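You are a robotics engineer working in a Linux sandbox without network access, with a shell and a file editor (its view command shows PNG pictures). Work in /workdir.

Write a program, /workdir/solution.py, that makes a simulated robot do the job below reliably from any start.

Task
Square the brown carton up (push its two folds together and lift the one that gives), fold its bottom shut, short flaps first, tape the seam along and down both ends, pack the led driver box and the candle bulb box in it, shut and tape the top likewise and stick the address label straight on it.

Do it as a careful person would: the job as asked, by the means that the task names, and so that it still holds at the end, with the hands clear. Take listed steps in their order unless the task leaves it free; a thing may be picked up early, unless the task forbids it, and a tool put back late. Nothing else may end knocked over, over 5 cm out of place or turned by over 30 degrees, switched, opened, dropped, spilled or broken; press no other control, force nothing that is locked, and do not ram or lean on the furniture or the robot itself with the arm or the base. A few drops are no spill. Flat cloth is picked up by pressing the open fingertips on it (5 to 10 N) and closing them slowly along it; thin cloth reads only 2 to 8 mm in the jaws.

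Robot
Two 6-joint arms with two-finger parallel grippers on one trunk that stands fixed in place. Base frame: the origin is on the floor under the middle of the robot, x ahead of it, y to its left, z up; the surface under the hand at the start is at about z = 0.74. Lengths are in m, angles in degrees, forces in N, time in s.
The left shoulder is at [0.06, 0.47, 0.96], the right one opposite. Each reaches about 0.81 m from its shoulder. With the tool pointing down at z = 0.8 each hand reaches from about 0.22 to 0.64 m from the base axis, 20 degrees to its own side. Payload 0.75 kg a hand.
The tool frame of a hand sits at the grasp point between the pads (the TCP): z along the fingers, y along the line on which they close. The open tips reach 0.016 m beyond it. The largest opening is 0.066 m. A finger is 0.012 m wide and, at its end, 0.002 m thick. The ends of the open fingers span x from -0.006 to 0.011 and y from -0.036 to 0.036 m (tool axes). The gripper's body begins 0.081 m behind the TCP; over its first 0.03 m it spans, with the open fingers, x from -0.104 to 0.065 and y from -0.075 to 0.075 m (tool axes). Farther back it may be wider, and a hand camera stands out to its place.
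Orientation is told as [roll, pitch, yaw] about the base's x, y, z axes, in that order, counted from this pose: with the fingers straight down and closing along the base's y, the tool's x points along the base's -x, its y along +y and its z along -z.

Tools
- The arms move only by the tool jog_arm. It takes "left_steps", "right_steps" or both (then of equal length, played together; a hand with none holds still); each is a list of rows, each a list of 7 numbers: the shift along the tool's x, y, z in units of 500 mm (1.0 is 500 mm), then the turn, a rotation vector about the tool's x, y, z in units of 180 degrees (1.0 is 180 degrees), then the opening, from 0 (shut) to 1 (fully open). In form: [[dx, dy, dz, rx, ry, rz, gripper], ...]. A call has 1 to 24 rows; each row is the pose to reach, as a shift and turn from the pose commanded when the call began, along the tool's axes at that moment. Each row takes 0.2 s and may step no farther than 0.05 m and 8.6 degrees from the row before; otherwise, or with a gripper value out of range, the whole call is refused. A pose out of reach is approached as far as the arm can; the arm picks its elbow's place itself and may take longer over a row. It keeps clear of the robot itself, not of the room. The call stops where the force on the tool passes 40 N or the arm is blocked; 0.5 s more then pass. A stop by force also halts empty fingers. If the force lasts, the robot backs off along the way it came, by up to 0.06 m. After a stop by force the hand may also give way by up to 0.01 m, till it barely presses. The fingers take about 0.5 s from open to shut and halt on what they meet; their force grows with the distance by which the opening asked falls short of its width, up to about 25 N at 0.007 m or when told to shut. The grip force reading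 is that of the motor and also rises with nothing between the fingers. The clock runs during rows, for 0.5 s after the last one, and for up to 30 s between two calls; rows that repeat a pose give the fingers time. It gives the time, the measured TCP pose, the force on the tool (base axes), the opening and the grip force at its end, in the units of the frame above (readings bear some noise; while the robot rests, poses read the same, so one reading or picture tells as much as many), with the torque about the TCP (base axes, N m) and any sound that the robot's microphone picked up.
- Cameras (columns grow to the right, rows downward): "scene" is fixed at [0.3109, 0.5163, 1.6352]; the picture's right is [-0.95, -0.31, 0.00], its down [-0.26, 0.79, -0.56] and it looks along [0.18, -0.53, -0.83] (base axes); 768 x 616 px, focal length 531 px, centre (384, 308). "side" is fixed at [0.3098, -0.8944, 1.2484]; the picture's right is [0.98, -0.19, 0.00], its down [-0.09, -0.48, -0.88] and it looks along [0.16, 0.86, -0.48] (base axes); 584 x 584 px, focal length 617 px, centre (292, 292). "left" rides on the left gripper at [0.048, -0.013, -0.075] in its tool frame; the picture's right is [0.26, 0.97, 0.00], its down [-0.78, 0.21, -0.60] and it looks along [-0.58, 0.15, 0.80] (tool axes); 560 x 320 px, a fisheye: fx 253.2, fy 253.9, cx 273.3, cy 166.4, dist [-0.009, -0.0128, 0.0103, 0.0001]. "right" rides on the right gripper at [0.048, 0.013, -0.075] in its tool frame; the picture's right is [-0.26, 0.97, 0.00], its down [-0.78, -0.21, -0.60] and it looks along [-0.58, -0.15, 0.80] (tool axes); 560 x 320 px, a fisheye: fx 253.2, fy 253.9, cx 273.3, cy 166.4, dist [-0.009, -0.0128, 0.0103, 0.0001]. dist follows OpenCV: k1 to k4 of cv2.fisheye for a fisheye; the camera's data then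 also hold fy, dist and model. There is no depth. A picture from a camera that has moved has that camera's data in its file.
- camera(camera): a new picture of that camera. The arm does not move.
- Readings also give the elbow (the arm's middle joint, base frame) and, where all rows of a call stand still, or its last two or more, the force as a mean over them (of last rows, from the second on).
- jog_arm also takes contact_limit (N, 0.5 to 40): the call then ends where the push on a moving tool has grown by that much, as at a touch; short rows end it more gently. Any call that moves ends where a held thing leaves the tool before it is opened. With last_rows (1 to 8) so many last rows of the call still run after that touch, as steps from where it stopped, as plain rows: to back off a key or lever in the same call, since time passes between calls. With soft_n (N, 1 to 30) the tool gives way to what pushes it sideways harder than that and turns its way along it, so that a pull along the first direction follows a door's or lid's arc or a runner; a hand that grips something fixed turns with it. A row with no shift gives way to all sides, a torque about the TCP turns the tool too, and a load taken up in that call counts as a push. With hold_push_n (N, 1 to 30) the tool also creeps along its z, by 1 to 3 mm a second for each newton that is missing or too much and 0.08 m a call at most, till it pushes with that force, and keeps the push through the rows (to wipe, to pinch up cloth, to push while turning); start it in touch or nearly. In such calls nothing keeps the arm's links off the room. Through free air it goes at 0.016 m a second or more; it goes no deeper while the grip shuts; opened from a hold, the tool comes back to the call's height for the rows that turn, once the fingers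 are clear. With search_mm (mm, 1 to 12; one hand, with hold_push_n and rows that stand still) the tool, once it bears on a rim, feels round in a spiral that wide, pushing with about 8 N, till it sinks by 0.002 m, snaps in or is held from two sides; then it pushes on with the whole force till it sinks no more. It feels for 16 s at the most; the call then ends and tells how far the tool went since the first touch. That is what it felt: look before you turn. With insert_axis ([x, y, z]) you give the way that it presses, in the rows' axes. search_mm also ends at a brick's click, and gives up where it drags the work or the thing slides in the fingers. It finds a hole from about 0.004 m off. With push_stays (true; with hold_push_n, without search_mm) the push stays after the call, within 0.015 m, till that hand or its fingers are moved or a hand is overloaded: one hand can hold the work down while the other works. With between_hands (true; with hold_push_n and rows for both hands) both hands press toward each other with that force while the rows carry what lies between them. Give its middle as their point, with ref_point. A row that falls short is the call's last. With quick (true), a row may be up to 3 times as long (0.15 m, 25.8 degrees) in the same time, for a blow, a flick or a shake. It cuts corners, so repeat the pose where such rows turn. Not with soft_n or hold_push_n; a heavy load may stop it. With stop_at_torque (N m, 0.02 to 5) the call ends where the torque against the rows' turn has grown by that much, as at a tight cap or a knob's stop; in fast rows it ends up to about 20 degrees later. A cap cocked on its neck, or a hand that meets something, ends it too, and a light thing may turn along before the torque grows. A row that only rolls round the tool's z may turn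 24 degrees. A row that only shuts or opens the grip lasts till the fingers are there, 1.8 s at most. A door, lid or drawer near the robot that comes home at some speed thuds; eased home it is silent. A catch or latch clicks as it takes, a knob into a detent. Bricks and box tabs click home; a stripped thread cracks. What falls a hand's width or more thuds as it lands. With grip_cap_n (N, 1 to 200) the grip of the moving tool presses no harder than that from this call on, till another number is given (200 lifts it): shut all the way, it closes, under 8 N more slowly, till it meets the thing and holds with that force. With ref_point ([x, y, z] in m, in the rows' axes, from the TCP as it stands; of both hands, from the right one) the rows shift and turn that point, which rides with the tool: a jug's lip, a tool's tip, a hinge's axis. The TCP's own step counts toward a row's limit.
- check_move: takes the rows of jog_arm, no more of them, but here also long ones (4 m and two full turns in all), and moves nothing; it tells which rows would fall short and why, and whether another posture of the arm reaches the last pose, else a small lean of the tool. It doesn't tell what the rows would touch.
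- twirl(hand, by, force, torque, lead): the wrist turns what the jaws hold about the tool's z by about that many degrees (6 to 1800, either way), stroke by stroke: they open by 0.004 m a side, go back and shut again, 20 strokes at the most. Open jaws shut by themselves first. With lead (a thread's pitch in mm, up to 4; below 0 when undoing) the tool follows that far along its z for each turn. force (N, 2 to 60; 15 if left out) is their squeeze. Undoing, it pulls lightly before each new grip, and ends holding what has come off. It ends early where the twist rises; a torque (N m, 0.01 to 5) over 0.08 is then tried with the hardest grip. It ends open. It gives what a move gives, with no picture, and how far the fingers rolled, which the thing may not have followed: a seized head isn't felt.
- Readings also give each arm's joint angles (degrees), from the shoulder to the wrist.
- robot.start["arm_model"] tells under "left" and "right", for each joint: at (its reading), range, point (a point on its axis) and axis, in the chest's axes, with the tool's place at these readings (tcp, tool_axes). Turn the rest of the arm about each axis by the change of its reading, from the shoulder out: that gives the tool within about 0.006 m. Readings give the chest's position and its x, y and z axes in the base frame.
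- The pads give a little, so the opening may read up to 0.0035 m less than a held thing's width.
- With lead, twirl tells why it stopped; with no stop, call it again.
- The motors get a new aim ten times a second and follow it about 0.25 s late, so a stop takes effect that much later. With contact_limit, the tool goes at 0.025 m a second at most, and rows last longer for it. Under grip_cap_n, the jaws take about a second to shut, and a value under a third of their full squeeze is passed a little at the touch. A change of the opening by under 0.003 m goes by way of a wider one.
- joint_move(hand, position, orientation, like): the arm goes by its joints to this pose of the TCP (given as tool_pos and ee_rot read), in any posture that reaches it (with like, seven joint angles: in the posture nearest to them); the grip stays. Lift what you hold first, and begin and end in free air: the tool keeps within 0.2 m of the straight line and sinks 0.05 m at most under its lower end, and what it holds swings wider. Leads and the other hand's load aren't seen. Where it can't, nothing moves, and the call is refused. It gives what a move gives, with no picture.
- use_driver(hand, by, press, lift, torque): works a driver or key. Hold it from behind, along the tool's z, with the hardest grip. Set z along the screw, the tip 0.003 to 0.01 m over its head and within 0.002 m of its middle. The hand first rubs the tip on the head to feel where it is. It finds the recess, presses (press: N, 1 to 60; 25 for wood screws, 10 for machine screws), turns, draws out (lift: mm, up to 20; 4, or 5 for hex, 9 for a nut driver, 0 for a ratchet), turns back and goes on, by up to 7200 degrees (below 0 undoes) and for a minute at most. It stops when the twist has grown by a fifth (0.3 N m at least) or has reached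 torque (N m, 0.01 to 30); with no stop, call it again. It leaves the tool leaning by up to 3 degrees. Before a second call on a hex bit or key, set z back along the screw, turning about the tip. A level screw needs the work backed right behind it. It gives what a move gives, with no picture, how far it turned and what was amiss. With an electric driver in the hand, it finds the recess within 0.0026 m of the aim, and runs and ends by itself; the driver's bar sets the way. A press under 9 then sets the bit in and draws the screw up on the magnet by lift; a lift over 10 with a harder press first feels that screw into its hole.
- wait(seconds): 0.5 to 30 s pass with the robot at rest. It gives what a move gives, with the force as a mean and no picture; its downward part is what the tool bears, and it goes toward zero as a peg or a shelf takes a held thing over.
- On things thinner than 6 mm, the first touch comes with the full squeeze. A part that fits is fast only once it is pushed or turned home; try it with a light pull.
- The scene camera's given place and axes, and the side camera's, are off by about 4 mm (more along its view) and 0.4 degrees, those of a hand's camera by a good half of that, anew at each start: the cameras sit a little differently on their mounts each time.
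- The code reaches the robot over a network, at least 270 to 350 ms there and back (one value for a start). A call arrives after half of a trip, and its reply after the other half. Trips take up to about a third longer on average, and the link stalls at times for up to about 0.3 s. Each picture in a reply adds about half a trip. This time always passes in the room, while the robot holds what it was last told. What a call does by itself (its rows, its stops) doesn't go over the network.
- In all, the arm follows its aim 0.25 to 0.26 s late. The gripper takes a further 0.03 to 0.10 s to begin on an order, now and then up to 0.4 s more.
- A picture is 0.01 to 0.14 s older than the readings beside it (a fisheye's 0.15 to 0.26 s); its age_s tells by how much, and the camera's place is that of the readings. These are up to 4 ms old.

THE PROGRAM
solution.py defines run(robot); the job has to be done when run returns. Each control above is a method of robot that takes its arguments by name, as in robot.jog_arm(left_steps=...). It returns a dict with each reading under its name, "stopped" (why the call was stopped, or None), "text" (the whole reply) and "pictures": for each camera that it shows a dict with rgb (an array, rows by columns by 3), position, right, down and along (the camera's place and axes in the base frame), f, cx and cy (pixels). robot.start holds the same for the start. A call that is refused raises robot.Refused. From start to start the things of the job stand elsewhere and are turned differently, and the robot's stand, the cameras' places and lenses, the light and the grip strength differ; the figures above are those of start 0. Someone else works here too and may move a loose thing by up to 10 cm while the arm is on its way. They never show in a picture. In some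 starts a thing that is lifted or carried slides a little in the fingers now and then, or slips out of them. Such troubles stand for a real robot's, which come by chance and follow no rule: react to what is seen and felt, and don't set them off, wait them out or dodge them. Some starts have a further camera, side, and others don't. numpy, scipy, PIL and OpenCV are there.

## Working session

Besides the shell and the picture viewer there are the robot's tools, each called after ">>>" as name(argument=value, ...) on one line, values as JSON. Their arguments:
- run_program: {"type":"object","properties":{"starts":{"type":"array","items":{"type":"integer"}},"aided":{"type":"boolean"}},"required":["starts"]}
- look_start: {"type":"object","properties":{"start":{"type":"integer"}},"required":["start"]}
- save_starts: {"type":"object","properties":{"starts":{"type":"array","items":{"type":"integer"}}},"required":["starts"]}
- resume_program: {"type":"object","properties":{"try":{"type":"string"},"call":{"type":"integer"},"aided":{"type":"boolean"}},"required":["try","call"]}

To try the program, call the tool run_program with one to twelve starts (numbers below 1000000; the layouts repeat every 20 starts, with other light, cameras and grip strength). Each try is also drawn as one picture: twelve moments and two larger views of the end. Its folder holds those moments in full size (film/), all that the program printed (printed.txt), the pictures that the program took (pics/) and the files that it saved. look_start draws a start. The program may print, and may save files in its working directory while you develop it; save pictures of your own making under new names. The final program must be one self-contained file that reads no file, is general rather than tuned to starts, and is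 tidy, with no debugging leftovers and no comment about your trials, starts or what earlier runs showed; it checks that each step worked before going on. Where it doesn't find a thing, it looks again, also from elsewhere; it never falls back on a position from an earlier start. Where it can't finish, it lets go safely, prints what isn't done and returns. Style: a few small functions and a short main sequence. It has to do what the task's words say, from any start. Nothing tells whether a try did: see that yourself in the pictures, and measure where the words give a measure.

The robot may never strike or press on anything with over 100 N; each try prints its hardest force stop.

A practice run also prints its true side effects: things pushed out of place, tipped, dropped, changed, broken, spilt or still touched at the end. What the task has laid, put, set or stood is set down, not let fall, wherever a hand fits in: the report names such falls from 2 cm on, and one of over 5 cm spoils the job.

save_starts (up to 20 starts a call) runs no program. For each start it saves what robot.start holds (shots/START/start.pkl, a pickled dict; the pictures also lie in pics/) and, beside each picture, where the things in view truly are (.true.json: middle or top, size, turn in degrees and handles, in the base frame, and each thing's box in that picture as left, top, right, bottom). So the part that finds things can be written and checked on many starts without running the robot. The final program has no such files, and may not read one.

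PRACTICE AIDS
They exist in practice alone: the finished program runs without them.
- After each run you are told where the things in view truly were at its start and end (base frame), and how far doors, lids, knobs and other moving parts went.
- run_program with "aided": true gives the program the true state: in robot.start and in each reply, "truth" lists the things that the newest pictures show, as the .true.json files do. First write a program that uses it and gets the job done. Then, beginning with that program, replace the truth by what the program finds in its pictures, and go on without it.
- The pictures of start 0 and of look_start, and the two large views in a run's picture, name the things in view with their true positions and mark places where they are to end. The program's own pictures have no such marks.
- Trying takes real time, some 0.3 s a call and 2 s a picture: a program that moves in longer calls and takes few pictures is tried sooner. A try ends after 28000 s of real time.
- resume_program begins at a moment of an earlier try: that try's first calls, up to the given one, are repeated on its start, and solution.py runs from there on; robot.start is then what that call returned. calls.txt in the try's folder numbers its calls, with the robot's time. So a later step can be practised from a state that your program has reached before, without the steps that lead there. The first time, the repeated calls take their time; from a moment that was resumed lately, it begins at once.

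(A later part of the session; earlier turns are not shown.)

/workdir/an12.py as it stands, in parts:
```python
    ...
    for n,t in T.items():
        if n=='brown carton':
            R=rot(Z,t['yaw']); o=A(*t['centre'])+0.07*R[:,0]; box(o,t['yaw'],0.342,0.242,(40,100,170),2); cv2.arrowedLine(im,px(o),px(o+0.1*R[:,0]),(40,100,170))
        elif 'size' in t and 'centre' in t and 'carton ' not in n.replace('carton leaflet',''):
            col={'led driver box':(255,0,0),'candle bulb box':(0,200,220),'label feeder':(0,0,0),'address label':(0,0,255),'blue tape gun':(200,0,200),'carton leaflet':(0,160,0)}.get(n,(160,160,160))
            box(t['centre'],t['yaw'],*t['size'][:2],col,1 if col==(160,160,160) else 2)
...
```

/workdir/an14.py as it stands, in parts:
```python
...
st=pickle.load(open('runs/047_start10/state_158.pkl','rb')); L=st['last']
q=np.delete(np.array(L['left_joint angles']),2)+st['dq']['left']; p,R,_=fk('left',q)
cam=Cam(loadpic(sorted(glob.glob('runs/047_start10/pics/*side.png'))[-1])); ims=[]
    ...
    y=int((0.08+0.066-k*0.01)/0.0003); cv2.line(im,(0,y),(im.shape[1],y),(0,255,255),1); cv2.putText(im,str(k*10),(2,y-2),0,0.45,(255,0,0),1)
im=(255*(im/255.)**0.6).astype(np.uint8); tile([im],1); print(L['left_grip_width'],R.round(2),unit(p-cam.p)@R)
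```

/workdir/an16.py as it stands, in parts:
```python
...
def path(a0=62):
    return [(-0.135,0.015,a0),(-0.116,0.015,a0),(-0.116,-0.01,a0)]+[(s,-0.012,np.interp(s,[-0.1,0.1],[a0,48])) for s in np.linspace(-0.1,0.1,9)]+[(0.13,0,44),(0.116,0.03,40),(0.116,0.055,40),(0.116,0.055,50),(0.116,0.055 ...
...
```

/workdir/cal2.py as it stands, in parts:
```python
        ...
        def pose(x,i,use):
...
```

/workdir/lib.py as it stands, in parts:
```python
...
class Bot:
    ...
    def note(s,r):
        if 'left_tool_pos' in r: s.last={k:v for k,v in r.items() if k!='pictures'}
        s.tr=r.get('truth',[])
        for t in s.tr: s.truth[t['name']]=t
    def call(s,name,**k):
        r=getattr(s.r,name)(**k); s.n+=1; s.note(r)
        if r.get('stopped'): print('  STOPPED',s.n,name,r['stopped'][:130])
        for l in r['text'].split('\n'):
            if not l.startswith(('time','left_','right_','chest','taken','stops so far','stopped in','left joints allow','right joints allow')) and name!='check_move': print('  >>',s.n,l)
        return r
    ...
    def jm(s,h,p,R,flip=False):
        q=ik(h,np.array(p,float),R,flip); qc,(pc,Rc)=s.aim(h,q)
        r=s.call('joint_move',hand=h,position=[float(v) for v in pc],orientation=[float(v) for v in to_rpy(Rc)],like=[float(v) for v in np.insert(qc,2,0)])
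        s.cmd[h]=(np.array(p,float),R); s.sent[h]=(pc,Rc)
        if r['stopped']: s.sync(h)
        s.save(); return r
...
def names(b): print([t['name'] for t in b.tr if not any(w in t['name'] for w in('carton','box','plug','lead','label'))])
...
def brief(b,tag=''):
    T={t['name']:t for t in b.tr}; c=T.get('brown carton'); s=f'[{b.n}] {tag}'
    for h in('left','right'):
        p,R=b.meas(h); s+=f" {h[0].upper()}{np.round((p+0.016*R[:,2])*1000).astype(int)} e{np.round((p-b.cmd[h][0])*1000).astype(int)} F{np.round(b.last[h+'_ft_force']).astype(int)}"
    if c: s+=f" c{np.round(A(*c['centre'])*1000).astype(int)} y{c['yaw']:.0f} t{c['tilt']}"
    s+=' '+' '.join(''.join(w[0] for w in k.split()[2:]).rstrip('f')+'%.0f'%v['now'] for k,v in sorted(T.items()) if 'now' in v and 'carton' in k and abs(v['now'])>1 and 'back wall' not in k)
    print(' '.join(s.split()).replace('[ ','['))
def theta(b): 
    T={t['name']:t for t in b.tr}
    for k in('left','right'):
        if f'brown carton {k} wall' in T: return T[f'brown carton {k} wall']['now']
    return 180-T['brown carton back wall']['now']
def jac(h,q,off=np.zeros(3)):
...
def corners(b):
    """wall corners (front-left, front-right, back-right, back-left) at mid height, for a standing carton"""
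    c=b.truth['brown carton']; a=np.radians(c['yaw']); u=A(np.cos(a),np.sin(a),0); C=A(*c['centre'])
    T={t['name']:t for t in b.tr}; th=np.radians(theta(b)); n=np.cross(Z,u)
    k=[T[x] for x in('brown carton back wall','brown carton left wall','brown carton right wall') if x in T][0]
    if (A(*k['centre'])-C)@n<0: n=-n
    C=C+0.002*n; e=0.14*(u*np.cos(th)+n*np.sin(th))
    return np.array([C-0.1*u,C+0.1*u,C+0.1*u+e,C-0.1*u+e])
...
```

```bash
mkdir -p /workdir/src && cd /workdir && cat > src/a_core.py <<'E'
"""Squares up a flat carton, tapes its bottom, packs two boxes, tapes its top and labels it.

Lengths are in m, angles in degrees, forces in N. A hand's place is the point between its
fingertips; its axes are the columns of a matrix, z along the fingers and y across the jaws.
"""
from collections import namedtuple
from itertools import product

import cv2
import numpy as np
from scipy.ndimage import gaussian_filter1d, map_coordinates
from scipy.optimize import least_squares
from scipy.spatial.transform import Rotation

X, Y, Z = np.eye(3)
NONE = np.zeros(3)
TABLE = 0.74


class Trouble(Exception):
    """A step did not work out."""


# ---------------------------------------------------------------- geometry

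def vec(*values):
    return np.array(values, float)


def norm(v):
    return float(np.linalg.norm(v))


def unit(v):
    return v / norm(v)


def sin(deg):
    return np.sin(np.radians(deg))


def cos(deg):
    return np.cos(np.radians(deg))


def wrap(deg, period=360):
    return (deg + period / 2) % period - period / 2


def heading(deg):
    return vec(cos(deg), sin(deg), 0)


def yaw_of(v):
    return np.degrees(np.arctan2(v[1], v[0]))


def left_of(v):
    return vec(-v[1], v[0], 0)


def at_height(p, z):
    return vec(p[0], p[1], z)


def rot(axis, deg=1.0):
    """Rotation about a unit axis, or by a rotation vector in degrees."""
    return cv2.Rodrigues(np.radians(axis * deg))[0]


def turn_between(a, b):
    """Rotation vector, in degrees, that takes axes a to axes b."""
    return Rotation.from_matrix(b @ a.T).as_rotvec(degrees=True)


def frame(z, y):
    z = unit(z)
    y = unit(y - z * (y @ z))
    return np.c_[np.cross(y, z), y, z]


def lean(toward, deg, y):
    """Hand axes with the fingers pointing down, tipped by deg toward a level direction."""
    return frame(toward * sin(deg) - Z * cos(deg), y)


def facing(toward, pitch):
    """Hand axes with the camera up and the fingers pitched below a level direction."""
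    return lean(toward, 90 - pitch, -left_of(toward))


# ---------------------------------------------------------------- arms

UPPER_ARM, FOREARM, HAND, TIP = vec(0.05955, 0, 0.3), 0.3, 0.2157, 0.016
FLANGE = np.array([[0, 0, 1], [0, 1, 0], [-1, 0, 0]], float)
DOWN = np.diag([-1.0, 1, -1])
LOW, HIGH = vec(-175, -104, 2, -175, -105, -175), vec(175, 70, 178, 175, 126, 175)
STIFFNESS = vec(80, 200, 200, 44, 54, 13.6)
REACH = 0.58

# Where a hand is to go; a field left out stays as it was. force is what the hand is to exert.
Aim = namedtuple("Aim", "tip axes grip force", defaults=(None,) * 4)


class Arm:
    """One arm: its kinematics, its calibration and what it was last told."""

    def __init__(self, name, reply):
        self.name = name
        self.side = 1 if name == "left" else -1
        self.shoulder = vec(0.06, 0.47 * self.side, 0.96)
        self.errors = np.zeros(12)    # of the six joint readings and of the camera's mount
        self.contact = NONE           # where it pushes, in hand axes from the tip
        self.load = NONE, 0.0         # where a carried weight acts, and how much it is
        self.grip = 1.0
        self.read(reply)
        self.restart()

    def read(self, reply):
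        angles = Rotation.from_euler("xyz", reply[self.name + "_ee_rot"], degrees=True)
        axes = angles.as_matrix() @ DOWN
        self.reading = vec(*reply[self.name + "_tool_pos"]) + TIP * axes[:, 2], axes
        self.joints = np.delete(vec(*reply[self.name + "_joint angles"]), 2)
        self.width = reply[self.name + "_grip_width"]

    def restart(self):
        """Takes the pose that the arm has now as the one that it was told."""
        self.sent, self.planned = self.reading, self.joints + self.errors[:6]
        self.trend, self.force = np.zeros(6), NONE

    def measured(self):
        return self.forward(self.joints + self.errors[:6])

    def aim(self):
        return Aim(*self.forward(self.planned), self.grip, self.force)

    def forward(self, q):
        axes = rot(Z, -self.side * q[0]) @ rot(Y, q[1])
        elbow = self.shoulder + axes @ UPPER_ARM
        axes = axes @ rot(Y, q[2] - 90)
        wrist = elbow + FOREARM * axes[:, 0]
        axes = axes @ rot(X, -self.side * q[3]) @ rot(Y, q[4]) @ rot(X, -self.side * q[5])
        return wrist + HAND * axes[:, 0], axes @ FLANGE

    def stretch(self, tip, axes):
        return norm(tip - HAND * axes[:, 2] - self.shoulder)

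    def postures(self, tip, axes):
        """The joint angles for a pose, with the wrist bent either way."""
        wrist = tip - HAND * axes[:, 2] - self.shoulder
        a, d, out = norm(UPPER_ARM), norm(wrist), norm(wrist[:2])
        if d > a + FOREARM - 0.004:
            raise Trouble(f"the {self.name} hand cannot reach there")
        upper = np.arctan2(wrist[2], out) + np.arccos((a * a + d * d - FOREARM ** 2) / (2 * a * d))
        fore = np.degrees(np.arctan2(wrist[2] - a * np.sin(upper), out - a * np.cos(upper)))
        q1 = np.degrees(np.arctan2(UPPER_ARM[2], UPPER_ARM[0]) - upper)
        rest = (rot(Z, yaw_of(wrist)) @ rot(Y, -fore)).T @ axes @ FLANGE.T
        q3, q4, q5 = Rotation.from_matrix(rest).as_euler("XYX", degrees=True)
        q = vec(yaw_of(wrist), q1, 90 - fore - q1, q3, q4, q5) * [-self.side, 1, 1, -self.side, 1, -self.side]
        return q, wrap(q * [1, 1, 1, 1, -1, 1] + [0, 0, 0, 180, 0, 180])

    def inverse(self, tip, axes, near):
        options = [near + wrap(q - near) for q in self.postures(tip, axes)]
        return min(options, key=lambda q: np.abs(q - near).sum())

    def posture_for(self, aims):
        """Joint angles for the first aim from which the arm can go on through all the others."""
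        def cost(first):
            track = [first]
            for aim in complete(self.aim(), aims):
                track.append(self.inverse(aim.tip, aim.axes, track[-1]))
            margin = min((np.array(track) - LOW).min(), (HIGH - np.array(track)).min())
            return 100 * max(12 - margin, 0) + np.abs(first - self.planned).sum()
        return min(self.postures(*aims[0][:2]), key=cost)

    def deflection(self, q, point, force):
        """How far the soft joints give way when a point of the hand exerts a force."""
        def work(q):
            tip, axes = self.forward(q)
            return force @ (tip + axes @ point)
        if not force.any():
            return np.zeros(6)
        torque = [(work(q + 0.01 * e) - work(q)) / np.radians(0.01) for e in np.eye(6)]
        return np.degrees(torque / STIFFNESS)

    def motor_pose(self, q, force):
        """The pose to ask for so that the arm gets to q despite sag, friction and the force."""
        self.trend = np.clip(self.trend + (q - self.planned) / 0.15, -1, 1)
        self.planned, self.force = q, force
        upper, fore = norm(UPPER_ARM) * cos(78.8 - q[1]), FOREARM * cos(q[1] + q[2] - 90)
        sag = vec(0, 0.25 + 3.4 * upper + 0.9 * fore, 0.48, 0, -0.06, 0)
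        friction = vec(0.17, 0.25 + 1.4 * upper + fore, 0.58, 0.25, 0.3, 0.24)
        give = self.deflection(q, self.contact, force) + self.deflection(q, self.load[0], self.load[1] * Z)
        return self.forward(q - self.errors[:6] - sag + friction * self.trend + give)


def complete(start, aims):
    """The aims with the fields that they leave out filled in."""
    filled = [start]
    for aim in aims:
        filled.append(Aim(*[old if new is None else new for old, new in zip(filled[-1], aim)]))
    return filled[1:]


def blend(a, b, t):
    """The pose a share t of the way from pose a to pose b."""
    return a[0] + t * (b[0] - a[0]), rot(turn_between(a[1], b[1]), t) @ a[1]


def rows_needed(a, b, step, turn):
    return max(norm(b[0] - a[0]) / step, norm(turn_between(a[1], b[1])) / turn)


class Rig:
    """The robot, and what has been learnt about it and its table."""

    def __init__(self, robot):
        self.robot = robot
        self.left, self.right = Arm("left", robot.start), Arm("right", robot.start)
        self.arms = self.left, self.right
        self.scene_error = np.zeros(6)
        self.edge = None
        self.heard = ""

    def call(self, name, **arguments):
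        try:
            reply = getattr(self.robot, name)(**arguments)
        except self.robot.Refused as refusal:
            raise Trouble(f"{name} was refused: {refusal}")
        for arm in self.arms:
            arm.read(reply)
        self.heard += "".join(line for line in reply["text"].split("\n") if line.startswith("heard"))
        return reply

    def send(self, rows):
        """Sends rows, each {arm: (tip, axes, grip)}, as shifts and turns from the last pose."""
        steps = {}
        for arm in rows[0]:
            start, base = arm.sent
            steps[arm.name + "_steps"] = [
                [*(base.T @ (tip - start - TIP * (axes - base)[:, 2]) / 0.5).tolist(),
                 *(base.T @ turn_between(base, axes) / 180).tolist(), float(grip)]
                for tip, axes, grip in (row[arm] for row in rows)]
        reply = self.call("jog_arm", **steps)
        short = "out of reach" in reply["text"]
        for arm, (tip, axes, grip) in rows[-1].items():
            arm.sent, arm.grip = (tip, axes), grip
            if reply["stopped"] or short and norm(arm.measured()[0] - arm.aim().tip) > 0.03:
                arm.restart()
                raise Trouble(reply["stopped"] or f"the {arm.name} hand fell short")

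    def play(self, tracks):
        """Plays {arm: [(joint angles, grip, force), ...]}, the arms in step."""
        rows, last = [], {arm: arm.sent for arm in tracks}
        for points in zip(*tracks.values()):
            poses = {arm: arm.motor_pose(q, force) for arm, (q, _, force) in zip(tracks, points)}
            n = 1 + int(max(rows_needed(last[arm], poses[arm], 0.046, 8.3) for arm in tracks))
            rows += [{arm: (*blend(last[arm], poses[arm], (i + 1) / n), point[1])
                      for arm, point in zip(tracks, points)} for i in range(n)]
            last = poses
        for i in range(0, len(rows), 24):
            self.send(rows[i:i + 24])

    def move(self, paths, step=0.03, turn=6, hold=0):
        """Moves the hands of {arm: [aims]} on straight lines, in step."""
        tracks = {arm: [(arm.planned, arm.grip, arm.force)] for arm in paths}
        paths = {arm: [arm.aim()] + complete(arm.aim(), aims) for arm, aims in paths.items()}
        for legs in zip(*[zip(aims, aims[1:]) for aims in paths.values()]):
            n = 1 + int(max(max(rows_needed(a, b, step, turn), norm(b.force - a.force) / 2.5) for a, b in legs))
            for (arm, (a, b)), t in product(zip(paths, legs), np.arange(1, n + 1) / n):
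                q = arm.inverse(*blend(a, b, t), tracks[arm][-1][0])
                if (q < LOW - 1).any() or (q > HIGH + 1).any():
                    raise Trouble(f"the {arm.name} arm cannot take that pose")
                tracks[arm].append((q, b.grip, a.force + t * (b.force - a.force)))
        self.play({arm: track[1:] + track[-1:] * hold for arm, track in tracks.items()})

    def go(self, arm, *aims, **options):
        self.move({arm: aims}, **options)

    def both(self, *pairs, **options):
        """Moves both hands through pairs of aims, the left one first."""
        self.move(dict(zip(self.arms, zip(*pairs))), **options)

    def shift(self, arm, by, **options):
        self.go(arm, Aim(arm.aim().tip + by, force=NONE), **options)

    def swing(self, paths):
        """Goes through free air to the first aim of each {arm: [aims]}, in a posture fit for the rest."""
        goals = {arm: arm.posture_for(aims) for arm, aims in paths.items()}
        n = 1 + int(max(np.max(np.abs(q - arm.planned) / [4, 4, 4, 7, 6, 8]) for arm, q in goals.items()))
        tracks = {arm: [] for arm in goals}
        for (arm, goal), t in product(goals.items(), np.arange(1, n + 1) / n):
            q, aim = arm.planned + t * (goal - arm.planned), paths[arm][0]
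            tip, axes = arm.forward(q)
            dip = (1 - t) * arm.aim().tip[2] + t * aim.tip[2] - tip[2]
            if dip > 0 and arm.stretch(tip + dip * Z, axes) < 0.6:
                q[:3] = arm.postures(tip + dip * Z, axes)[0][:3]
            tracks[arm].append((q, arm.grip if aim.grip is None else aim.grip, NONE))
        self.play(tracks)
        for arm in goals:
            if np.abs(arm.joints + arm.errors[:6] - arm.planned).max() > 2.5:
                self.anchor(arm)

    def anchor(self, arm):
        """Brings an arm that has strayed to its planned posture."""
        tip, axes = arm.motor_pose(arm.planned, NONE)
        angles = Rotation.from_matrix(axes @ DOWN).as_euler("xyz", degrees=True)
        self.call("joint_move", hand=arm.name, position=(tip - TIP * axes[:, 2]).tolist(),
                  orientation=angles.tolist(), like=np.insert(arm.planned, 2, 0).tolist())
        arm.sent = tip, axes

    def approach(self, arm, *aims, **options):
        self.swing({arm: aims})
        self.go(arm, *aims[1:], **options)

    def approach_both(self, *pairs, then=()):
        """Swings both hands to the first pair and moves through the others; then will follow later."""
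        self.swing(dict(zip(self.arms, zip(*pairs, *then))))
        self.both(*pairs[1:])


def raised(aim, height):
    return aim._replace(tip=aim.tip + height * Z, force=NONE)


def raised_pair(pair, height):
    return [raised(aim, height) for aim in pair]


def reach_down(arm, points, y):
    """Hand axes pointing down, leaning no more than the arm needs to reach all the points."""
    far = max(points, key=lambda p: norm(p - arm.shoulder))
    away = unit(at_height(far - arm.shoulder, 0))
    for deg in range(0, 60, 2):
        axes = rot(-left_of(away), deg) @ frame(-Z, y)
        if all(arm.stretch(p, axes) < REACH - 0.01 for p in points):
            break
    return axes
E
cat > src/c_carton.py <<'E'


# ---------------------------------------------------------------- squaring the carton up

def pair(pose):
    """The aims of the left and the right hand from pose(-1) and pose(1)."""
    return pose(-1), pose(1)


def drag_flat(rig, start, *goals):
    """Drags the flat carton with the left fingertips pressed on its middle."""
    points = [p + 0.011 * Z for p in (start, *goals)]
    axes = reach_down(rig.left, points, heading(70))
    rig.approach(rig.left, Aim(points[0] + 0.07 * Z, axes, 0), Aim(points[0] + 0.012 * Z))
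    rig.go(rig.left, Aim(points[0], force=-5 * Z), *map(Aim, points[1:]), step=0.015, hold=1)
    rig.shift(rig.left, 0.07 * Z)


def push_track(flat, corner, angle):
    """Contact points, push directions and centres while a push near a corner turns the flat carton."""
    track, centre, n = [], flat.centre, 1 + int(abs(angle) / 4)
    for i in range(n + 1):
        u = rot(Z, angle * i / n) @ flat.u
        push = corner * np.sign(angle) * left_of(u)
        track.append((centre + corner * 0.145 * u - 0.121 * push, push, centre))
        centre = centre + push * 0.08 * np.radians(abs(angle) / n)
    return track


def turning_plan(rig, flat, angle):
    """The corner to push and the shift that gives the flat carton and the hand room for the turn."""
    plans = []
    for corner in (1, -1):
        track = push_track(flat, corner, angle)
        shift = vec(max(0.43, rig.edge + 0.16), 0.24, TABLE) - (track[0][2] + track[-1][2]) / 2
        xs = [(point - 0.03 * push + shift)[0] for point, push, _ in track]
        extra = max(0.28 - min(xs), 0) - max(max(xs) - 0.63, 0)
        plans.append((abs(extra), corner, shift + extra * X))
    return min(plans)[1:]


def turn_flat(rig, flat, angle):
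    """Turns the flat carton by about that angle with a push on its edge."""
    angle = np.clip(angle - 2 * np.sign(angle), -60, 60) / 1.1
    corner, shift = turning_plan(rig, flat, angle)
    if norm(shift) > 0.03:
        drag_flat(rig, flat.centre, flat.centre + shift)
        return
    track = [(point - 0.010 * push + 0.004 * Z, push) for point, push, _ in push_track(flat, corner, angle)]
    axes = reach_down(rig.left, [point - 0.03 * push for point, push in track], heading(70))
    first, last = track[0][0] - 0.022 * track[0][1], track[-1][0] - 0.012 * track[-1][1]
    rig.approach(rig.left, Aim(first + 0.07 * Z, axes, 0), Aim(first))
    rig.go(rig.left, *[Aim(point) for point, _ in track], Aim(last), step=0.015)
    rig.shift(rig.left, 0.07 * Z)


def place_flat(rig):
    """Brings the flat carton between the hands, the fold that gives on the right."""
    goal = vec(np.clip(rig.edge + 0.1, 0.365, 0.41), 0.04, TABLE)
    for _ in range(24):
        flat = find_flat(rig)
        angle = wrap(-90 - yaw_of(flat.u))
        near = norm(flat.centre - goal) < 0.06
        if abs(angle) > (12 if near else 6):
            turn_flat(rig, flat, angle)
        elif norm(flat.centre - goal) > 0.02:
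            drag_flat(rig, flat.centre, vec(goal[0], flat.centre[1], TABLE), goal)
        else:
            return flat
    raise Trouble("the flat carton does not go to its place")


def chisel(tube):
    """The left hand as a stop at the fold that stays on the table."""
    return Aim(tube.centre - 0.101 * tube.u + 0.003 * Z, lean(tube.u, 42, -tube.u), 0)


def on_wall(tube, angle, along, out=0.0):
    """A point on the lying tube's right wall when that stands at the given angle."""
    up, normal = tube.u * cos(angle) + Z * sin(angle), tube.u * sin(angle) - Z * cos(angle)
    return tube.centre + 0.1 * tube.u + 0.0037 * Z + along * up + out * normal


def open_tube(rig, flat):
    """Pushes the two folds together and lifts the right one till the walls stand."""
    u, tube = flat.u, Tube(flat.centre - 0.07 * flat.u, flat.u, 0)
    ramp = lambda tilt: lean(-u, tilt, -left_of(u))
    stop, lift = chisel(tube), Aim(flat.centre + 0.173 * u + 0.006 * Z, ramp(32), 1)
    apart = stop._replace(tip=stop.tip - 0.013 * u), lift._replace(tip=lift.tip + 0.013 * u)
    rig.approach_both(raised_pair(apart, 0.1), raised_pair(apart, 0.012))
    rig.both([aim._replace(tip=aim.tip - 0.003 * Z, force=-2 * Z) for aim in apart], hold=2)
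    stop = stop._replace(tip=at_height(stop.tip, rig.left.measured()[0][2]))
    low = at_height(lift.tip, rig.right.measured()[0][2] - 0.002)
    squeeze = lambda force, tip, tilt=32: (stop._replace(force=force * u), Aim(tip, ramp(tilt), 1, -force * u))
    rig.both(squeeze(3, low), step=0.006, hold=1)
    rig.both(squeeze(5, low + 0.017 * Z), step=0.006, hold=1)
    rig.both(squeeze(12, low + 0.017 * Z), hold=2)
    arc = [(17, 0.141, 8, 35), (37, 0.138, 5, 40), (57, 0.134, 4, 45), (77, 0.129, 4, 50), (86, 0.129, 3, 50)]
    arc += [(70, 0.131, 0, 48), (50, 0.135, 0, 45), (30, 0.138, 0, 45)]
    rig.both(*[squeeze(force, on_wall(tube, angle, r), tilt) for angle, r, force, tilt in arc], step=0.012)
    rig.shift(rig.right, 0.05 * u)
    rig.shift(rig.right, 0.1 * Z)


def hook(tube, angle, force=NONE):
    """The right hand with one finger behind the right wall and the other over the top wall."""
    axes = lean(-tube.u, np.interp(angle, [37, 90], [60, 32]), Z - tube.u)
    return Aim(on_wall(tube, angle, 0.128, 0.007) + 0.015 * axes[:, 1], axes, 0.45, force)


def set_creases(rig, tube, most):
    """Bends the walls past square, so far that they spring back to square."""
    u, start = tube.u, hook(tube, tube.angle)
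    clear = start._replace(tip=start.tip + 0.04 * u)
    rig.approach(rig.right, raised(clear, 0.08), clear)
    rig.go(rig.right, start, *[hook(tube, a, -3 * u) for a in np.linspace(tube.angle, 90, 6)], step=0.012)
    rig.go(rig.right, Aim(rig.right.aim().tip - 0.004 * Z, force=-3 * u - 8 * Z), hold=1)
    top = lambda a: Aim(on_wall(tube, a, 0.14) - 0.058 * u + 0.003 * Z, lean(u, 30, -u), 0,
                        -np.interp(a, [90, 130], [10, 5]) * Z)
    aside = rig.left.aim().tip - 0.04 * u
    rig.go(rig.left, Aim(aside + 0.01 * Z, force=NONE), Aim(at_height(aside, TABLE + 0.185)),
           raised(top(90), 0.035), raised(top(90), 0.008))
    rig.go(rig.left, top(90), hold=1)
    rig.go(rig.right, Aim(rig.right.aim().tip + 0.015 * Z + 0.01 * u, force=NONE),
           Aim(rig.right.aim().tip + 0.06 * Z + 0.1 * u))
    angles = np.linspace(90, most, 7)
    rig.go(rig.left, *map(top, angles), step=0.012, hold=2)
    rig.go(rig.left, *map(top, np.linspace(most, 88, 7)), step=0.015)
    rig.shift(rig.left, 0.06 * Z)


def square_up(rig):
    """Makes a square tube of the flat carton."""
    open_tube(rig, place_flat(rig))
    tube = find_tube(rig, arms=[rig.right])
    if tube.angle < 20:
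        raise Trouble("the carton did not open")
    set_creases(rig, tube, 133)


def clamp(centre, axis, half, pitch, roll=0, force=0):
    """Both hands on opposite walls; axis points to the right hand, roll turns about it."""
    return pair(lambda s: Aim(centre + s * half * axis, rot(axis, roll) @ facing(-s * axis, pitch),
                              0.75, -s * force * axis))


def work_place(rig):
    """Where the standing carton is folded and taped, and the direction of its seam there."""
    x = np.clip(rig.edge + 0.095, 0.35, 0.405)
    return vec(x, -0.015 - 0.3 * (x - 0.35), TABLE), heading(-30 - 60 * (x - 0.35))


def stand_up(rig):
    """Stands the lying tube on its top flaps."""
    tube = find_tube(rig)
    centre = on_wall(tube, tube.angle, 0.07) - 0.1 * tube.u
    place = vec(work_place(rig)[0][0] + 0.015, 0.02, TABLE + 0.121)
    wide = clamp(centre, tube.u, 0.135, 35)
    carry = [clamp(at_height(centre, TABLE + 0.155), tube.u, 0.104, 15, 0, 8),
             clamp(place + 0.034 * Z, -Y, 0.104, 0, -90, 8)]
    rig.approach_both(raised_pair(wide, 0.12), wide, then=carry)
    rig.both(clamp(centre, tube.u, 0.104, 35, 0, 8), step=0.01, hold=2)
    rig.both(*carry, step=0.02, turn=5)
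    rig.both(clamp(place, -Y, 0.104, 0, -90, 8), step=0.01, hold=1)
    rig.both(clamp(place, -Y, 0.13, 0, -90), step=0.01)
    rig.both(clamp(place + 0.13 * Z, -Y, 0.18, 20, -45))


# ---------------------------------------------------------------- folding the flaps

def straddle(carton, s, inside, height, tilt, grip=1.0, force=NONE):
    """A hand across the end wall at s: its inner fingertip so far inside it and above its hinge."""
    u = carton.u
    axes = rot(u, 8) @ lean(-s * u, tilt, -u)
    finger = carton.centre + s * (0.1 - inside) * u + (height - 0.002) * Z
    return Aim(finger - s * 0.033 * grip * axes[:, 1], axes, grip, force)


def on_short(carton, s, angle):
    """The inner finger on the short flap at s, which is folded in by that angle."""
    up, push = vec(sin(angle), cos(angle)), vec(cos(angle), -sin(angle))
    inside, height = 0.04 * up - 0.004 * push
    force = 3 * (-s * carton.u * push[0] + Z * push[1])
    return straddle(carton, s, inside, height, np.interp(angle, [0, 90], [25, 5]), force=force)


def deep(carton, s, grip=1.0, force=NONE):
    """A hand with the end wall at s midway between its fingers."""
    return straddle(carton, s, 0.033 * grip, -0.02, 0, grip, force)


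def push_shorts(rig, carton, then=()):
    """Folds both short flaps in from outside and dips the inner fingers into the carton."""
    ready = pair(lambda s: straddle(carton, s, -0.04, 0.048, 25))
    rig.approach_both(raised_pair(ready, 0.07), ready, then=then)
    rig.both(*[pair(lambda s: on_short(carton, s, a)) for a in range(0, 91, 15)], step=0.012)
    rig.both(pair(lambda s: deep(carton, s, 1, 2 * s * carton.u - 3.5 * Z)), step=0.008, hold=1)


def fold_bottom_shorts(rig):
    """Creases the short flaps against the walls and, holding it by them, turns the carton for taping."""
    carton = find_carton(rig, INVERTED)
    place, u = work_place(rig)
    turn = wrap(yaw_of(u) - yaw_of(carton.u))
    way = [carton._replace(centre=carton.centre + t * at_height(place - carton.centre, 0) + 0.008 * Z,
                           u=rot(Z, t * turn) @ carton.u) for t in np.linspace(0, 1, 7)]
    goal = way[-1]._replace(centre=way[-1].centre - 0.008 * Z)
    carry = [pair(lambda s: deep(c, s, 0)) for c in way + [goal]]
    push_shorts(rig, carton, carry)
    rig.both(pair(lambda s: deep(carton, s, 0)), hold=3)
    if not all(0.002 < arm.width < 0.012 for arm in rig.arms):
        raise Trouble("the short flaps are not pinched")
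    rig.both(*carry, step=0.015, turn=4, hold=1)
    rig.both(pair(lambda s: deep(goal, s)), hold=1)
    rig.both(pair(lambda s: straddle(goal, s, 0.02, 0.01, 5)),
             pair(lambda s: straddle(goal, s, 0, 0.1, 20)), step=0.015)


def on_long(carton, s, angle, out=0.007, press=1.0):
    """A hand on the long flap on its side s, which is folded in by that angle."""
    inward = s * left_of(carton.u)
    up, push = inward * sin(angle) + Z * cos(angle), inward * cos(angle) - Z * sin(angle)
    tip = carton.centre - 0.07 * inward + 0.055 * up - out * push
    force = press * 0.12 * (0.42 * max(angle, 0) + 5) * push
    return Aim(tip, facing(inward, np.interp(angle, [0, 90], [25, 40])), 0.7, force)


def fold_bottom_longs(rig):
    """Creases both long flaps at once; they spring half open again."""
    carton = find_carton(rig, INVERTED)
    ready = pair(lambda s: on_long(carton, s, 0, 0.025, 0))
    fold = [pair(lambda s: on_long(carton, s, a)) for a in range(0, 91, 15)]
    rig.approach_both(raised_pair(ready, 0.06), ready, then=fold)
    rig.both(*fold, step=0.012, hold=1)
    rig.both(pair(lambda s: on_long(carton, s, 40, 0.015, 0)), raised_pair(ready, 0.06))
E
cat > src/d_tape.py <<'E'


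# ---------------------------------------------------------------- taping

# In the gun's own axes (x from the handle to the head, z along the roll's axle), from its middle.
ROLLER, GUN_GRASP = vec(0.141, -0.050, 0), vec(-0.050, -0.018, -0.012)

# A held thing: its middle and its axes, in the hand's axes from the tip.
Hold = namedtuple("Hold", "centre axes")


def hand_for(hold, centre, axes):
    """The hand's pose that puts a held thing at the given pose."""
    hand = axes @ hold.axes.T
    return centre - hand @ hold.centre, hand


def gun_hold(pivot=43.5, pry=0.0):
    """The gun in the jaws: it droops till its handle rests on the hand, and can be pried sideways."""
    axes = rot(Y, -pivot) @ np.c_[Z, Y, -X] @ rot(Z, pry)
    return Hold(axes @ vec(0.056, 0.015, -0.013) - TIP * Z, axes)


def gun_aim(hold, roller, way, slope, force=NONE):
    """The gun with its roller at a point, pulled along way, its handle rising at that slope."""
    x, y = -way * cos(slope) - Z * sin(slope), -way * sin(slope) + Z * cos(slope)
    axes = np.c_[x, y, np.cross(x, y)]
    return Aim(*hand_for(hold, roller - axes @ ROLLER, axes), 0, force)


def take_gun(rig):
    """Lifts the tape gun by its handle and returns where it lay."""
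    arm, gun = rig.right, find_gun(rig)
    axes = rot(Z, yaw_of(gun.u))
    grasp = Aim(gun.centre + axes @ GUN_GRASP, axes @ lean(X, 30, Y), 0.8)
    back = grasp._replace(tip=grasp.tip - 0.05 * grasp.axes[:, 2])
    rig.approach(arm, raised(back, 0.08), back)
    rig.go(arm, grasp, step=0.015, hold=1)
    rig.go(arm, Aim(grip=0), hold=3)
    if not 0.015 < arm.width < 0.03:
        raise Trouble("the tape gun is not in the jaws")
    hold = gun_hold()
    arm.contact, arm.load = hold.centre + hold.axes @ ROLLER, (hold.centre + 0.03 * hold.axes[:, 0], 1.5)
    rig.go(arm, Aim(*hand_for(hold, gun.centre + 0.02 * Z, axes)), turn=3)
    rig.shift(arm, 0.12 * Z, step=0.015)
    rig.shift(arm, vec(-0.1, 0, 0.08))
    return gun


def return_gun(rig, gun):
    """Lays the tape gun where it was."""
    arm, hold = rig.right, gun_in_hand(rig)
    down = Aim(*hand_for(hold, gun.centre, rot(Z, yaw_of(gun.u))))
    rig.approach(arm, raised(down, 0.2)._replace(tip=down.tip + vec(-0.1, 0, 0.2)), raised(down, 0.12),
                 raised(down, 0.02), step=0.02)
    arm.contact, arm.load = NONE, (NONE, 0.0)
    rig.go(arm, raised(down, -0.012), step=0.006, hold=1)
    rig.go(arm, Aim(grip=0.8), hold=2)
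    rig.shift(arm, 0.01 * Z - 0.05 * down.axes[:, 2], step=0.015)
    rig.shift(arm, 0.12 * Z)


def hold_seam(rig, carton):
    """Presses both long flaps shut with the left fingers astride the seam, toward its near end."""
    toward = rot(Z, -22) @ carton.u
    spot = Aim(carton.centre - 0.053 * carton.u + 0.008 * Z, facing(toward, 55), 1)
    rig.approach(rig.left, raised(spot, 0.09), raised(spot, 0.045))
    rig.go(rig.left, spot._replace(grip=0.85, force=-16 * Z), step=0.008, hold=1)
    if rig.left.measured()[0][2] > spot.tip[2] + 0.006:
        raise Trouble("the long flaps do not shut")


def hold_beside_seam(rig, carton):
    """Moves the left hand out of the gun's way, to press on the left flap alone."""
    inward = -left_of(carton.u)
    spot = Aim(carton.centre - 0.05 * inward + 0.008 * Z, facing(inward, 40), 0.7)
    aside = spot._replace(tip=spot.tip - 0.02 * inward + 0.02 * Z)
    rig.shift(rig.left, 0.025 * Z)
    rig.go(rig.left, Aim(rig.left.aim().tip - 0.05 * inward), aside, raised(spot, 0.006))
    rig.go(rig.left, spot._replace(force=-16 * Z), hold=1)


def stick_far_end(rig, hold, edge, way):
    """Sticks the tape's end on the far wall and rolls it up over the edge."""
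    aim = lambda along, up, force=NONE: gun_aim(hold, edge + along * way + up * Z, way, 64, force)
    rig.approach(rig.right, aim(-0.025, 0.06), aim(-0.025, -0.01), step=0.015)
    rig.heard = ""
    for force in (5, 7, 9, 11, 13):
        rig.go(rig.right, aim(-0.012, -0.014, force * way), hold=3)
        report(rig, "press")
        if "rip" in rig.heard:
            break
    rig.go(rig.right, aim(-0.012, 0.002, 4 * way + 3 * Z), aim(-0.01, 0.016, 3 * way + 3 * Z),
           aim(0.004, 0.018, 3 * way), aim(0.02, 0.012, 3 * way - 6 * Z), step=0.006)


def roll_along(rig, hold, edge, way, start, end):
    """Rolls the tape on along the seam, between two distances from the far edge."""
    rig.go(rig.right, *[gun_aim(hold, edge + d * way + 0.012 * Z, way, np.interp(d, [0.06, 0.2], [62, 46]),
                                3 * way - 6 * Z) for d in np.linspace(start, end, 5)], step=0.01)


def finish_near_end(rig, hold, edge, way):
    """Rolls the tape over the near edge and down the wall, and cuts it by tipping the blade in."""
    aim = lambda along, up, slope, force: gun_aim(hold, edge + along * way + up * Z, way, slope, force)
    rig.go(rig.right, aim(0.02, 0.01, 43, 3 * way - 3 * Z), aim(0.026, 0.002, 41, 3 * way - 2 * Z),
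           aim(0.02, -0.012, 40, -3 * Z), step=0.006)
    report(rig, "over")
    rig.go(rig.right, aim(0.012, -0.022, 40, -3 * way - 3 * Z), aim(0.012, -0.04, 40, -3 * way - 3 * Z), step=0.006)
    report(rig, "down")
    rig.heard = ""
    for slope in range(44, 65, 4):
        rig.go(rig.right, aim(0.012, -0.04, slope, -2 * way - 2 * Z), turn=2, hold=1)
        report(rig, "tip")
        if "snap" in rig.heard:
            break
    rig.go(rig.right, aim(0.03, -0.035, 50, NONE), aim(0.035, 0.08, 50, NONE), step=0.015)


def tape_seam(rig, height):
    """Tapes the upper seam, from down the far wall to down the near one."""
    carton = find_carton(rig, height)
    hold_seam(rig, carton)
    gun = take_gun(rig)
    hold, way = gun_in_hand(rig), -carton.u
    far, near = [carton.centre + s * 0.1037 * way + 0.0037 * Z for s in (-1, 1)]
    stick_far_end(rig, hold, far, way)
    report(rig, "up")
    roll_along(rig, hold, far, way, 0.02, 0.085)
    report(rig, "first")
    hold_beside_seam(rig, carton)
    roll_along(rig, hold, far, way, 0.085, 0.205)
    report(rig, "second")
    finish_near_end(rig, hold, near, way)
    return_gun(rig, gun)
    rig.shift(rig.left, 0.08 * Z + 0.05 * left_of(carton.u))
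E
cat > src/e_pack.py <<'E'


# ---------------------------------------------------------------- turning over and packing

def turn_over(rig):
    """Lifts the carton by its long walls and stands it on its taped bottom."""
    carton = find_carton(rig, INVERTED)
    place, u = work_place(rig)
    centre, start, end = carton.centre - 0.0505 * Z, -left_of(carton.u), -left_of(u)
    wide, high = clamp(centre, start, 0.105, 25), at_height(place, TABLE + 0.19)
    carry = [clamp(at_height(centre, high[2]), start, 0.074, 0, 0, 9)]
    carry += [clamp(high, end, 0.074, 0, ROLL * a, 9) for a in range(30, 181, 30)]
    low = lambda height, half, force: clamp(place + height * Z, end, half, -25, 180, force)
    rig.approach_both(raised_pair(wide, 0.11), wide, then=carry + [low(0.056, 0.074, 9)])
    rig.both(clamp(centre, start, 0.074, 25, 0, 9), step=0.01, hold=2)
    rig.both(*carry, step=0.02, turn=5)
    rig.both(low(0.1, 0.074, 9), low(0.07, 0.074, 9), step=0.02)
    rig.both(low(0.052, 0.074, 9), step=0.006, hold=1)
    rig.both(low(0.056, 0.1, 0), step=0.01)
    rig.both(low(0.22, 0.16, 0))
E
cat > src/b_stub.py <<'E'


# ---------------------------------------------------------------- things

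Thing = namedtuple("Thing", "centre u")
Tube = namedtuple("Tube", "centre u angle")
Carton = namedtuple("Carton", "centre u skew shorts longs")
INVERTED, UPRIGHT = TABLE + 0.1715, TABLE + 0.1035
ROLL = 1


def viewpoint(arm, target, yaw, pitch, distance, roll=0):
    """The aim at which the hand's camera looks at the target, just past the fingers."""
    sight = heading(yaw) * cos(pitch) - Z * sin(pitch)
    axes = rot(sight, roll) @ facing(heading(yaw), pitch - 18)
    return Aim(target - distance * sight - axes @ vec(0.048, 0, -0.091), axes, 1)


def watch(rig, target, arms, distance=0.33):
    """Pictures of the target from the scene camera and from each arm's own side."""
    rig.swing({arm: [viewpoint(arm, target, -75 * arm.side, 50, distance)] for arm in arms})
    return [photograph(rig, name) for name in ["scene"] + [arm.name for arm in arms]]
E
cat > dev.py <<'E'
"""development harness: logging, state pickles, truth stubs"""
import sys,os,glob,pickle,traceback,json,time
import numpy as np
np.set_printoptions(precision=4,suppress=True,linewidth=170)
def load(parts=None):
    import types
    m=types.ModuleType('prog'); sys.modules['prog']=m
    for f in sorted(glob.glob('/workdir/src/*.py')): exec(compile(open(f).read(),os.path.basename(f),'exec'),m.__dict__)
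    return m
P=load(); from prog import *
OFFS={10:{'left':vec(0.1,0.2,-0.8,-1.0,2.0,-3.4),'right':vec(0.6,0.5,-0.3,-2.4,0.2,-0.5)},
      11:{'left':vec(1.6,0.1,-0.2,-3.4,-0.7,2.6),'right':vec(-0.9,0.2,-0.3,2.2,1.1,0.4)}}
mm=lambda v:'['+' '.join('%d'%round(x*1000) for x in v)+']'
def note(rig,r):
    rig.tr={t['name']:t for t in r.get('truth',[])}; rig.truth.update(rig.tr); rig.last={k:v for k,v in r.items() if k not in('pictures','truth')}
def save(rig):
    r=rig.robot; rig.robot=None; pickle.dump(rig,open(f'state_{rig.n}.pkl','wb')); rig.robot=r
_call=Rig.call
def call(rig,name,**k):
    if rig.n>rig.saved: pass
    r=_call(rig,name,**k); rig.n+=1; note(rig,r)
    if r.get('stopped'): print('  STOPPED',rig.n,name,r['stopped'][:130])
    if name=='joint_move': print('  anchor',rig.n,k['hand'])
    for l in r['text'].split('\n'):
        if not l.startswith(('time','left_','right_','chest','taken','stops so far','stopped in','left joints allow','right joints allow')): print('  >>',rig.n,l[:170])
    return r
Rig.call=call
def saving(f):
    def g(rig,*a,**k):
        try: return f(rig,*a,**k)
        finally:
            save(rig)
            if VERBOSE[0] and f.__name__=='play': report(rig,'/'.join(s.name for s in traceback.extract_stack() if s.filename[1]=='_' and s.name not in('move','go','both','shift','approach','approach_both','attempt'))[-22:])
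    return g
VERBOSE=[0]
Rig.play=saving(Rig.play); Rig.anchor=saving(Rig.anchor)
def true_hold(rig):
    g=rig.tr.get('blue tape gun')
    if not g: return
    p,R=rig.right.measured(); c=R.T@(vec(*g['centre'])-p); d=c-R.T@(vec(*g['handles'][0])-p)
    piv=np.degrees(np.arctan2(-d[0],d[2])); pry=np.degrees(np.arcsin(d[1]/norm(d)))-10.8
    return Hold(c,gun_hold(piv,pry).axes),piv,pry
def report(rig,tag=''):
    s=f'[{rig.n}] {tag}'
    for a in rig.arms:
        p,R=a.measured(); t=f" {a.name[0].upper()}{mm(p)} e{mm(p-a.aim().tip)}"+(' w%.1f'%(a.width*1e3) if a.grip==0 and a.width>0.001 else '')
        if t!=rig.shown.get(a.name): s+=t
        rig.shown[a.name]=t
    T=rig.tr; c=T.get('brown carton')
    t=(f" c{mm(c['centre'])} y{c.get('yaw',999):.0f} t{c.get('tilt')}" if c else '')+' '+' '.join(''.join(w[0] for w in k.split()[2:4])+'%.0f'%v['now'] for k,v in sorted(T.items()) if 'now' in v and 'carton' in k and abs(v['now'])>2 and 'back wall' not in k and 'right wall' not in k)
    if t!=rig.shown.get('c'): s+=t
    rig.shown['c']=t
    if rig.right.load[1] and true_hold(rig):
        h,piv,pry=true_hold(rig); p,R=rig.right.measured(); G=R@h.axes
        s+=f" piv{piv:.0f} pry{pry:.1f} al{-np.degrees(np.arctan2(G[2,0],G[2,1])):.0f} roller{mm(p+R@(h.centre+h.axes@ROLLER))}"
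    print(s)
P.report=report
def start(robot,state=None,offs=None,edge=0.25):
    sys.stdout=open('log.txt','w',buffering=1)
    if state: rig=pickle.load(open(state,'rb')); rig.robot=robot
    else:
        rig=Rig(robot); rig.n=0; rig.saved=0; rig.truth={}; rig.shown={}; rig.edge=edge
        if offs:
            for a in rig.arms: a.errors[:6]=OFFS[offs][a.name]; a.restart()
    note(rig,robot.start); return rig
# ---- truth
def t_theta(T):
    for k in('left','right'):
        if f'brown carton {k} wall' in T: return T[f'brown carton {k} wall']['now']
    return 180-T['brown carton back wall']['now']
def t_flat(rig):
    c=rig.truth['brown carton']; u=heading(c['yaw']); return Thing(at_height(c['centre'],TABLE)+0.07*u,u)
def t_tube(rig):
    c=rig.truth['brown carton']; return Tube(at_height(c['centre'],TABLE),heading(c['yaw']),t_theta(rig.tr))
def t_carton(rig,height):
    T=rig.truth; end='bottom' if height>0.88 else 'top'; F={k:T[f'brown carton {k} {end} flap'] for k in('left','right','front','back')}
    p={k:vec(*f['pivot']) for k,f in F.items()}; c=np.mean(list(p.values()),0); u=unit(at_height(np.cross(p['front']-p['back'],Z),0))
    a=vec(*F['front']['axis']); u=unit(at_height(p['left']-p['right'],0)); u=u*np.sign(u@vec(1,-1,0))
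    sh=sorted(('left','right'),key=lambda k:p[k]@u); lo=sorted(('front','back'),key=lambda k:-p[k]@left_of(u))
    return Carton(at_height(c,height),u,t_theta(T)-90,vec(*[F[k]['now'] for k in sh]),vec(*[F[k]['now'] for k in lo]))
def t_thing(rig,name):
    t=rig.truth[name]; return Thing(vec(*t['centre']),heading(t['yaw']))
def photograph(rig,name):
    p=rig.call('camera',camera=name)['pictures'][name]; save(rig); return p
def keep(rig,kind,pics,true):
    pickle.dump(dict(kind=kind,pics=pics,true=true,truth=dict(rig.truth),joints={a.name:a.joints for a in rig.arms},errors={a.name:a.errors for a in rig.arms}),open(f'look_{rig.n}_{kind}.pkl','wb'))
    print(f'[{rig.n}] look',kind,*[mm(v) if i==0 else '%.0f'%yaw_of(v) if i==1 and np.ndim(v)==1 else np.round(v) for i,v in enumerate(true)]); return true
def stub():
    P.photograph=photograph
    P.find_flat=lambda rig: keep(rig,'flat',[],t_flat(rig))
    P.find_tube=lambda rig,arms=None: keep(rig,'tube',watch(rig,t_tube(rig).centre+0.07*Z,arms or rig.arms),t_tube(rig))
    P.find_carton=lambda rig,h: keep(rig,'carton',watch(rig,t_carton(rig,h).centre-0.03*Z,rig.arms),t_carton(rig,h))
    def find_gun(rig):
        g=Thing(vec(0.66,-0.474,0.769),heading(-3)); rig.swing({rig.right:[viewpoint(rig.right,g.centre,0,60,0.3)]}); p=[photograph(rig,'right')]
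        return keep(rig,'gun',p,t_thing(rig,'blue tape gun') if 'blue tape gun' in rig.truth else g)
    P.find_gun=find_gun
    def gun_in_hand(rig):
        p=[photograph(rig,'right')]; h=true_hold(rig); keep(rig,'held',p,h[0] if h else gun_hold()); return h[0] if h else gun_hold()
    P.gun_in_hand=gun_in_hand
E
cat > solution.py <<'E'
import sys; sys.path.insert(0,'/workdir')
from dev import *
def run(robot):
    try:
        exec(open('/workdir/exp.py').read(),globals()); main(robot)
    except Exception: print(traceback.format_exc()[-900:])
E
cat > dry.py <<'E'
"""run exp.py against ideal kinematics with ideal things"""
import re,tempfile
from dev import *
import dev
from scipy.spatial.transform import Rotation as Rot
src=open('/workdir/exp.py').read(); m=re.search(r"'(/workdir/runs/[^']*pkl)'",src)
BODY=np.array([[0,0,0],[-.035,.075,-.097],[-.035,-.075,-.097],[.025,.075,-.097],[.025,-.075,-.097],[.065,0.02,-.095],[.065,-0.02,-.095],[-.11,.02,-.094],[-.11,-.02,-.094],[-.11,0,-.146],[0,0,-.2]])
class Fake:
    class Refused(Exception): pass
    def __init__(s):
        if m: r=pickle.load(open(m.group(1),'rb')); s.start=dict(r.last,truth=list(r.truth.values())); s.arms={a.name:a for a in r.arms}
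        else:
            s.start=pickle.load(open('/workdir/shots/10/start.pkl','rb')); s.start['truth']=json.load(open('/workdir/shots/10/pics/000_scene.true.json'))['things']; s.arms={h:Arm(h,s.start) for h in('left','right')}
        s.st=dict(s.start); s.sent={h:a.sent for h,a in s.arms.items()}; s.n=0; s.rows=0
    def out(s,**k): return dict(s.st,stopped=None,text='time',**k)
    def put(s,h,p,R):
        s.sent[h]=(p,R)
    def sync(s):
        rig=sys._getframe(2).f_locals['self']
        for a in rig.arms:
            q=a.planned-a.errors[:6]; p,R=a.forward(q); s.st[a.name+'_tool_pos']=list(p-TIP*R[:,2]); s.st[a.name+'_joint angles']=list(np.insert(q,2,0))
            s.st[a.name+'_ee_rot']=list(Rot.from_matrix(R@DOWN).as_euler('xyz',degrees=True))
    def jog_arm(s,**k):
        B={h:[s.sent[h]]*24 for h in s.sent}; w=sys._getframe(1); names=[f.name for f in traceback.extract_stack() if f.filename[1]=='_' and f.filename[0]!='a']; tag=names[-1] if names else ''
        for h in('left','right'):
            p0,R0=s.sent[h]; p0=p0-TIP*R0[:,2]; last=(p0,R0); L=[]
            for r in k.get(h+'_steps',[]):
                p,R=p0+R0@vec(*r[:3])*.5,R0@rot(vec(*r[3:6]),180)
                if norm(p-last[0])>0.05 or norm(turn_between(R,last[1]))>8.6: print('DRY: row too long',h,tag)
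                s.sent[h]=(p+TIP*R[:,2],R); last=(p,R); L.append(s.sent[h]); s.rows+=1
            if L: B[h]=L; s.st[h+'_grip_width']=0.022 if 'gun' in tag else 0.05 if 'pick' in tag else 0.005
        n=len(next(iter(k.values()))); pts={h:np.array([p+BODY@R.T for p,R in B[h][:n]]) for h in B}
        d=np.linalg.norm(pts['left'][:,1:,None]-pts['right'][:,None,1:],axis=-1).min()
        if d<0.035: print('DRY: hands near %.3f'%d,tag)
        for h in B:
            if h+'_steps' not in k: continue
            Q=pts[h][:,1:].reshape(-1,3)
            if Q[:,2].min()<0.755: print('DRY: body low',h,mm(Q[Q[:,2].argmin()]),tag)
            bad=Q[(Q[:,0]<0.21)&(Q[:,2]<0.85)]
            if len(bad): print('DRY: platform',h,mm(bad[0]),tag)
            bad=Q[(Q[:,0]>0.62+(Q[:,2]-0.74)*0.7)&(Q[:,1]>-0.1)]
            if len(bad): print('DRY: leaflet',h,mm(bad[0]),tag)
        s.sync(); return s.out()
    def joint_move(s,**k): s.sync(); return s.out()
    def wait(s,seconds): return s.out()
    def camera(s,camera): return s.out(pictures={camera:{'rgb':0}})
def ideal(edge=None):
    """perception that returns what each step expects"""
    def carton(rig,h):
        who=sys._getframe(1).f_code.co_name; p,u=work_place(rig)
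        if who=='fold_bottom_shorts': p,u=vec(p[0]+0.015,0.02,0),-Y
        c=Carton(at_height(p,h),u,0,vec(0,0),vec(0,0)); watch(rig,c.centre-0.03*Z,rig.arms); return c
    P.photograph=photograph; P.find_carton=carton
    goal=lambda rig:vec(np.clip(rig.edge + 0.1, 0.365, 0.41), 0.04, TABLE)
    P.find_flat=lambda rig:Thing(goal(rig),-Y)
    def tube(rig,arms=None):
        t=Tube(goal(rig)+0.07*Y,-Y,37 if arms else 88); watch(rig,t.centre+0.07*Z,arms or rig.arms); return t
    P.find_tube=tube; P.gun_in_hand=lambda rig:gun_hold()
os.chdir(tempfile.mkdtemp()); so=sys.stdout; dev.save=lambda rig:0
_stub=stub
def stub(): _stub(); ideal()
_sw=Rig.swing
def sw(rig,paths):
    _sw(rig,paths)
    if len(sys.argv)>1: print('  swing',traceback.extract_stack()[-3].name,*[a.name[0]+str(a.planned.round().astype(int).tolist()) for a in paths])
Rig.swing=sw
F=Fake()
try: exec(src,globals()); DRY=1; main(F); err='ok'
except Exception: err=traceback.format_exc()[-900:]
sys.stdout=so; L=open('log.txt').read().split('\n')
L=[l[:200] for l in L if l.startswith('DRY') or (len(sys.argv)>1 and 'swing' in l and not l.startswith('['))]
print('\n'.join(l for i,l in enumerate(L) if l not in L[max(i-3,0):i]),err,F.rows,'rows')
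E
cat > exp.py <<'E'
def main(robot):
    stub(); rig=start(robot,offs=10); VERBOSE[0]=1
    square_up(rig); stand_up(rig); fold_bottom_shorts(rig); fold_bottom_longs(rig); tape_seam(rig,INVERTED); turn_over(rig)
E
python3 dry.py v
```

```text
  swing open_tube l[18, 14, 126, 64, 45, -32] r[35, 17, 114, 45, 38, -89]
  swing tube r[49, 4, 120, -92, -22, -102]
  swing set_creases r[27, 15, 122, -94, -51, 142] Traceback (most recent call last):
  File "/workdir/dry.py", line 68, in <module>
    try: exec(src,globals()); DRY=1; main(F); err='ok'
                                     ~~~~^^^
  File "<string>", line 3, in main
  File "c_carton.py", line 138, in square_up
  File "c_carton.py", line 116, in set_creases
  File "a_core.py", line 278, in go
  File "a_core.py", line 273, in move
prog.Trouble: the right arm cannot take that pose
 248 rows
```

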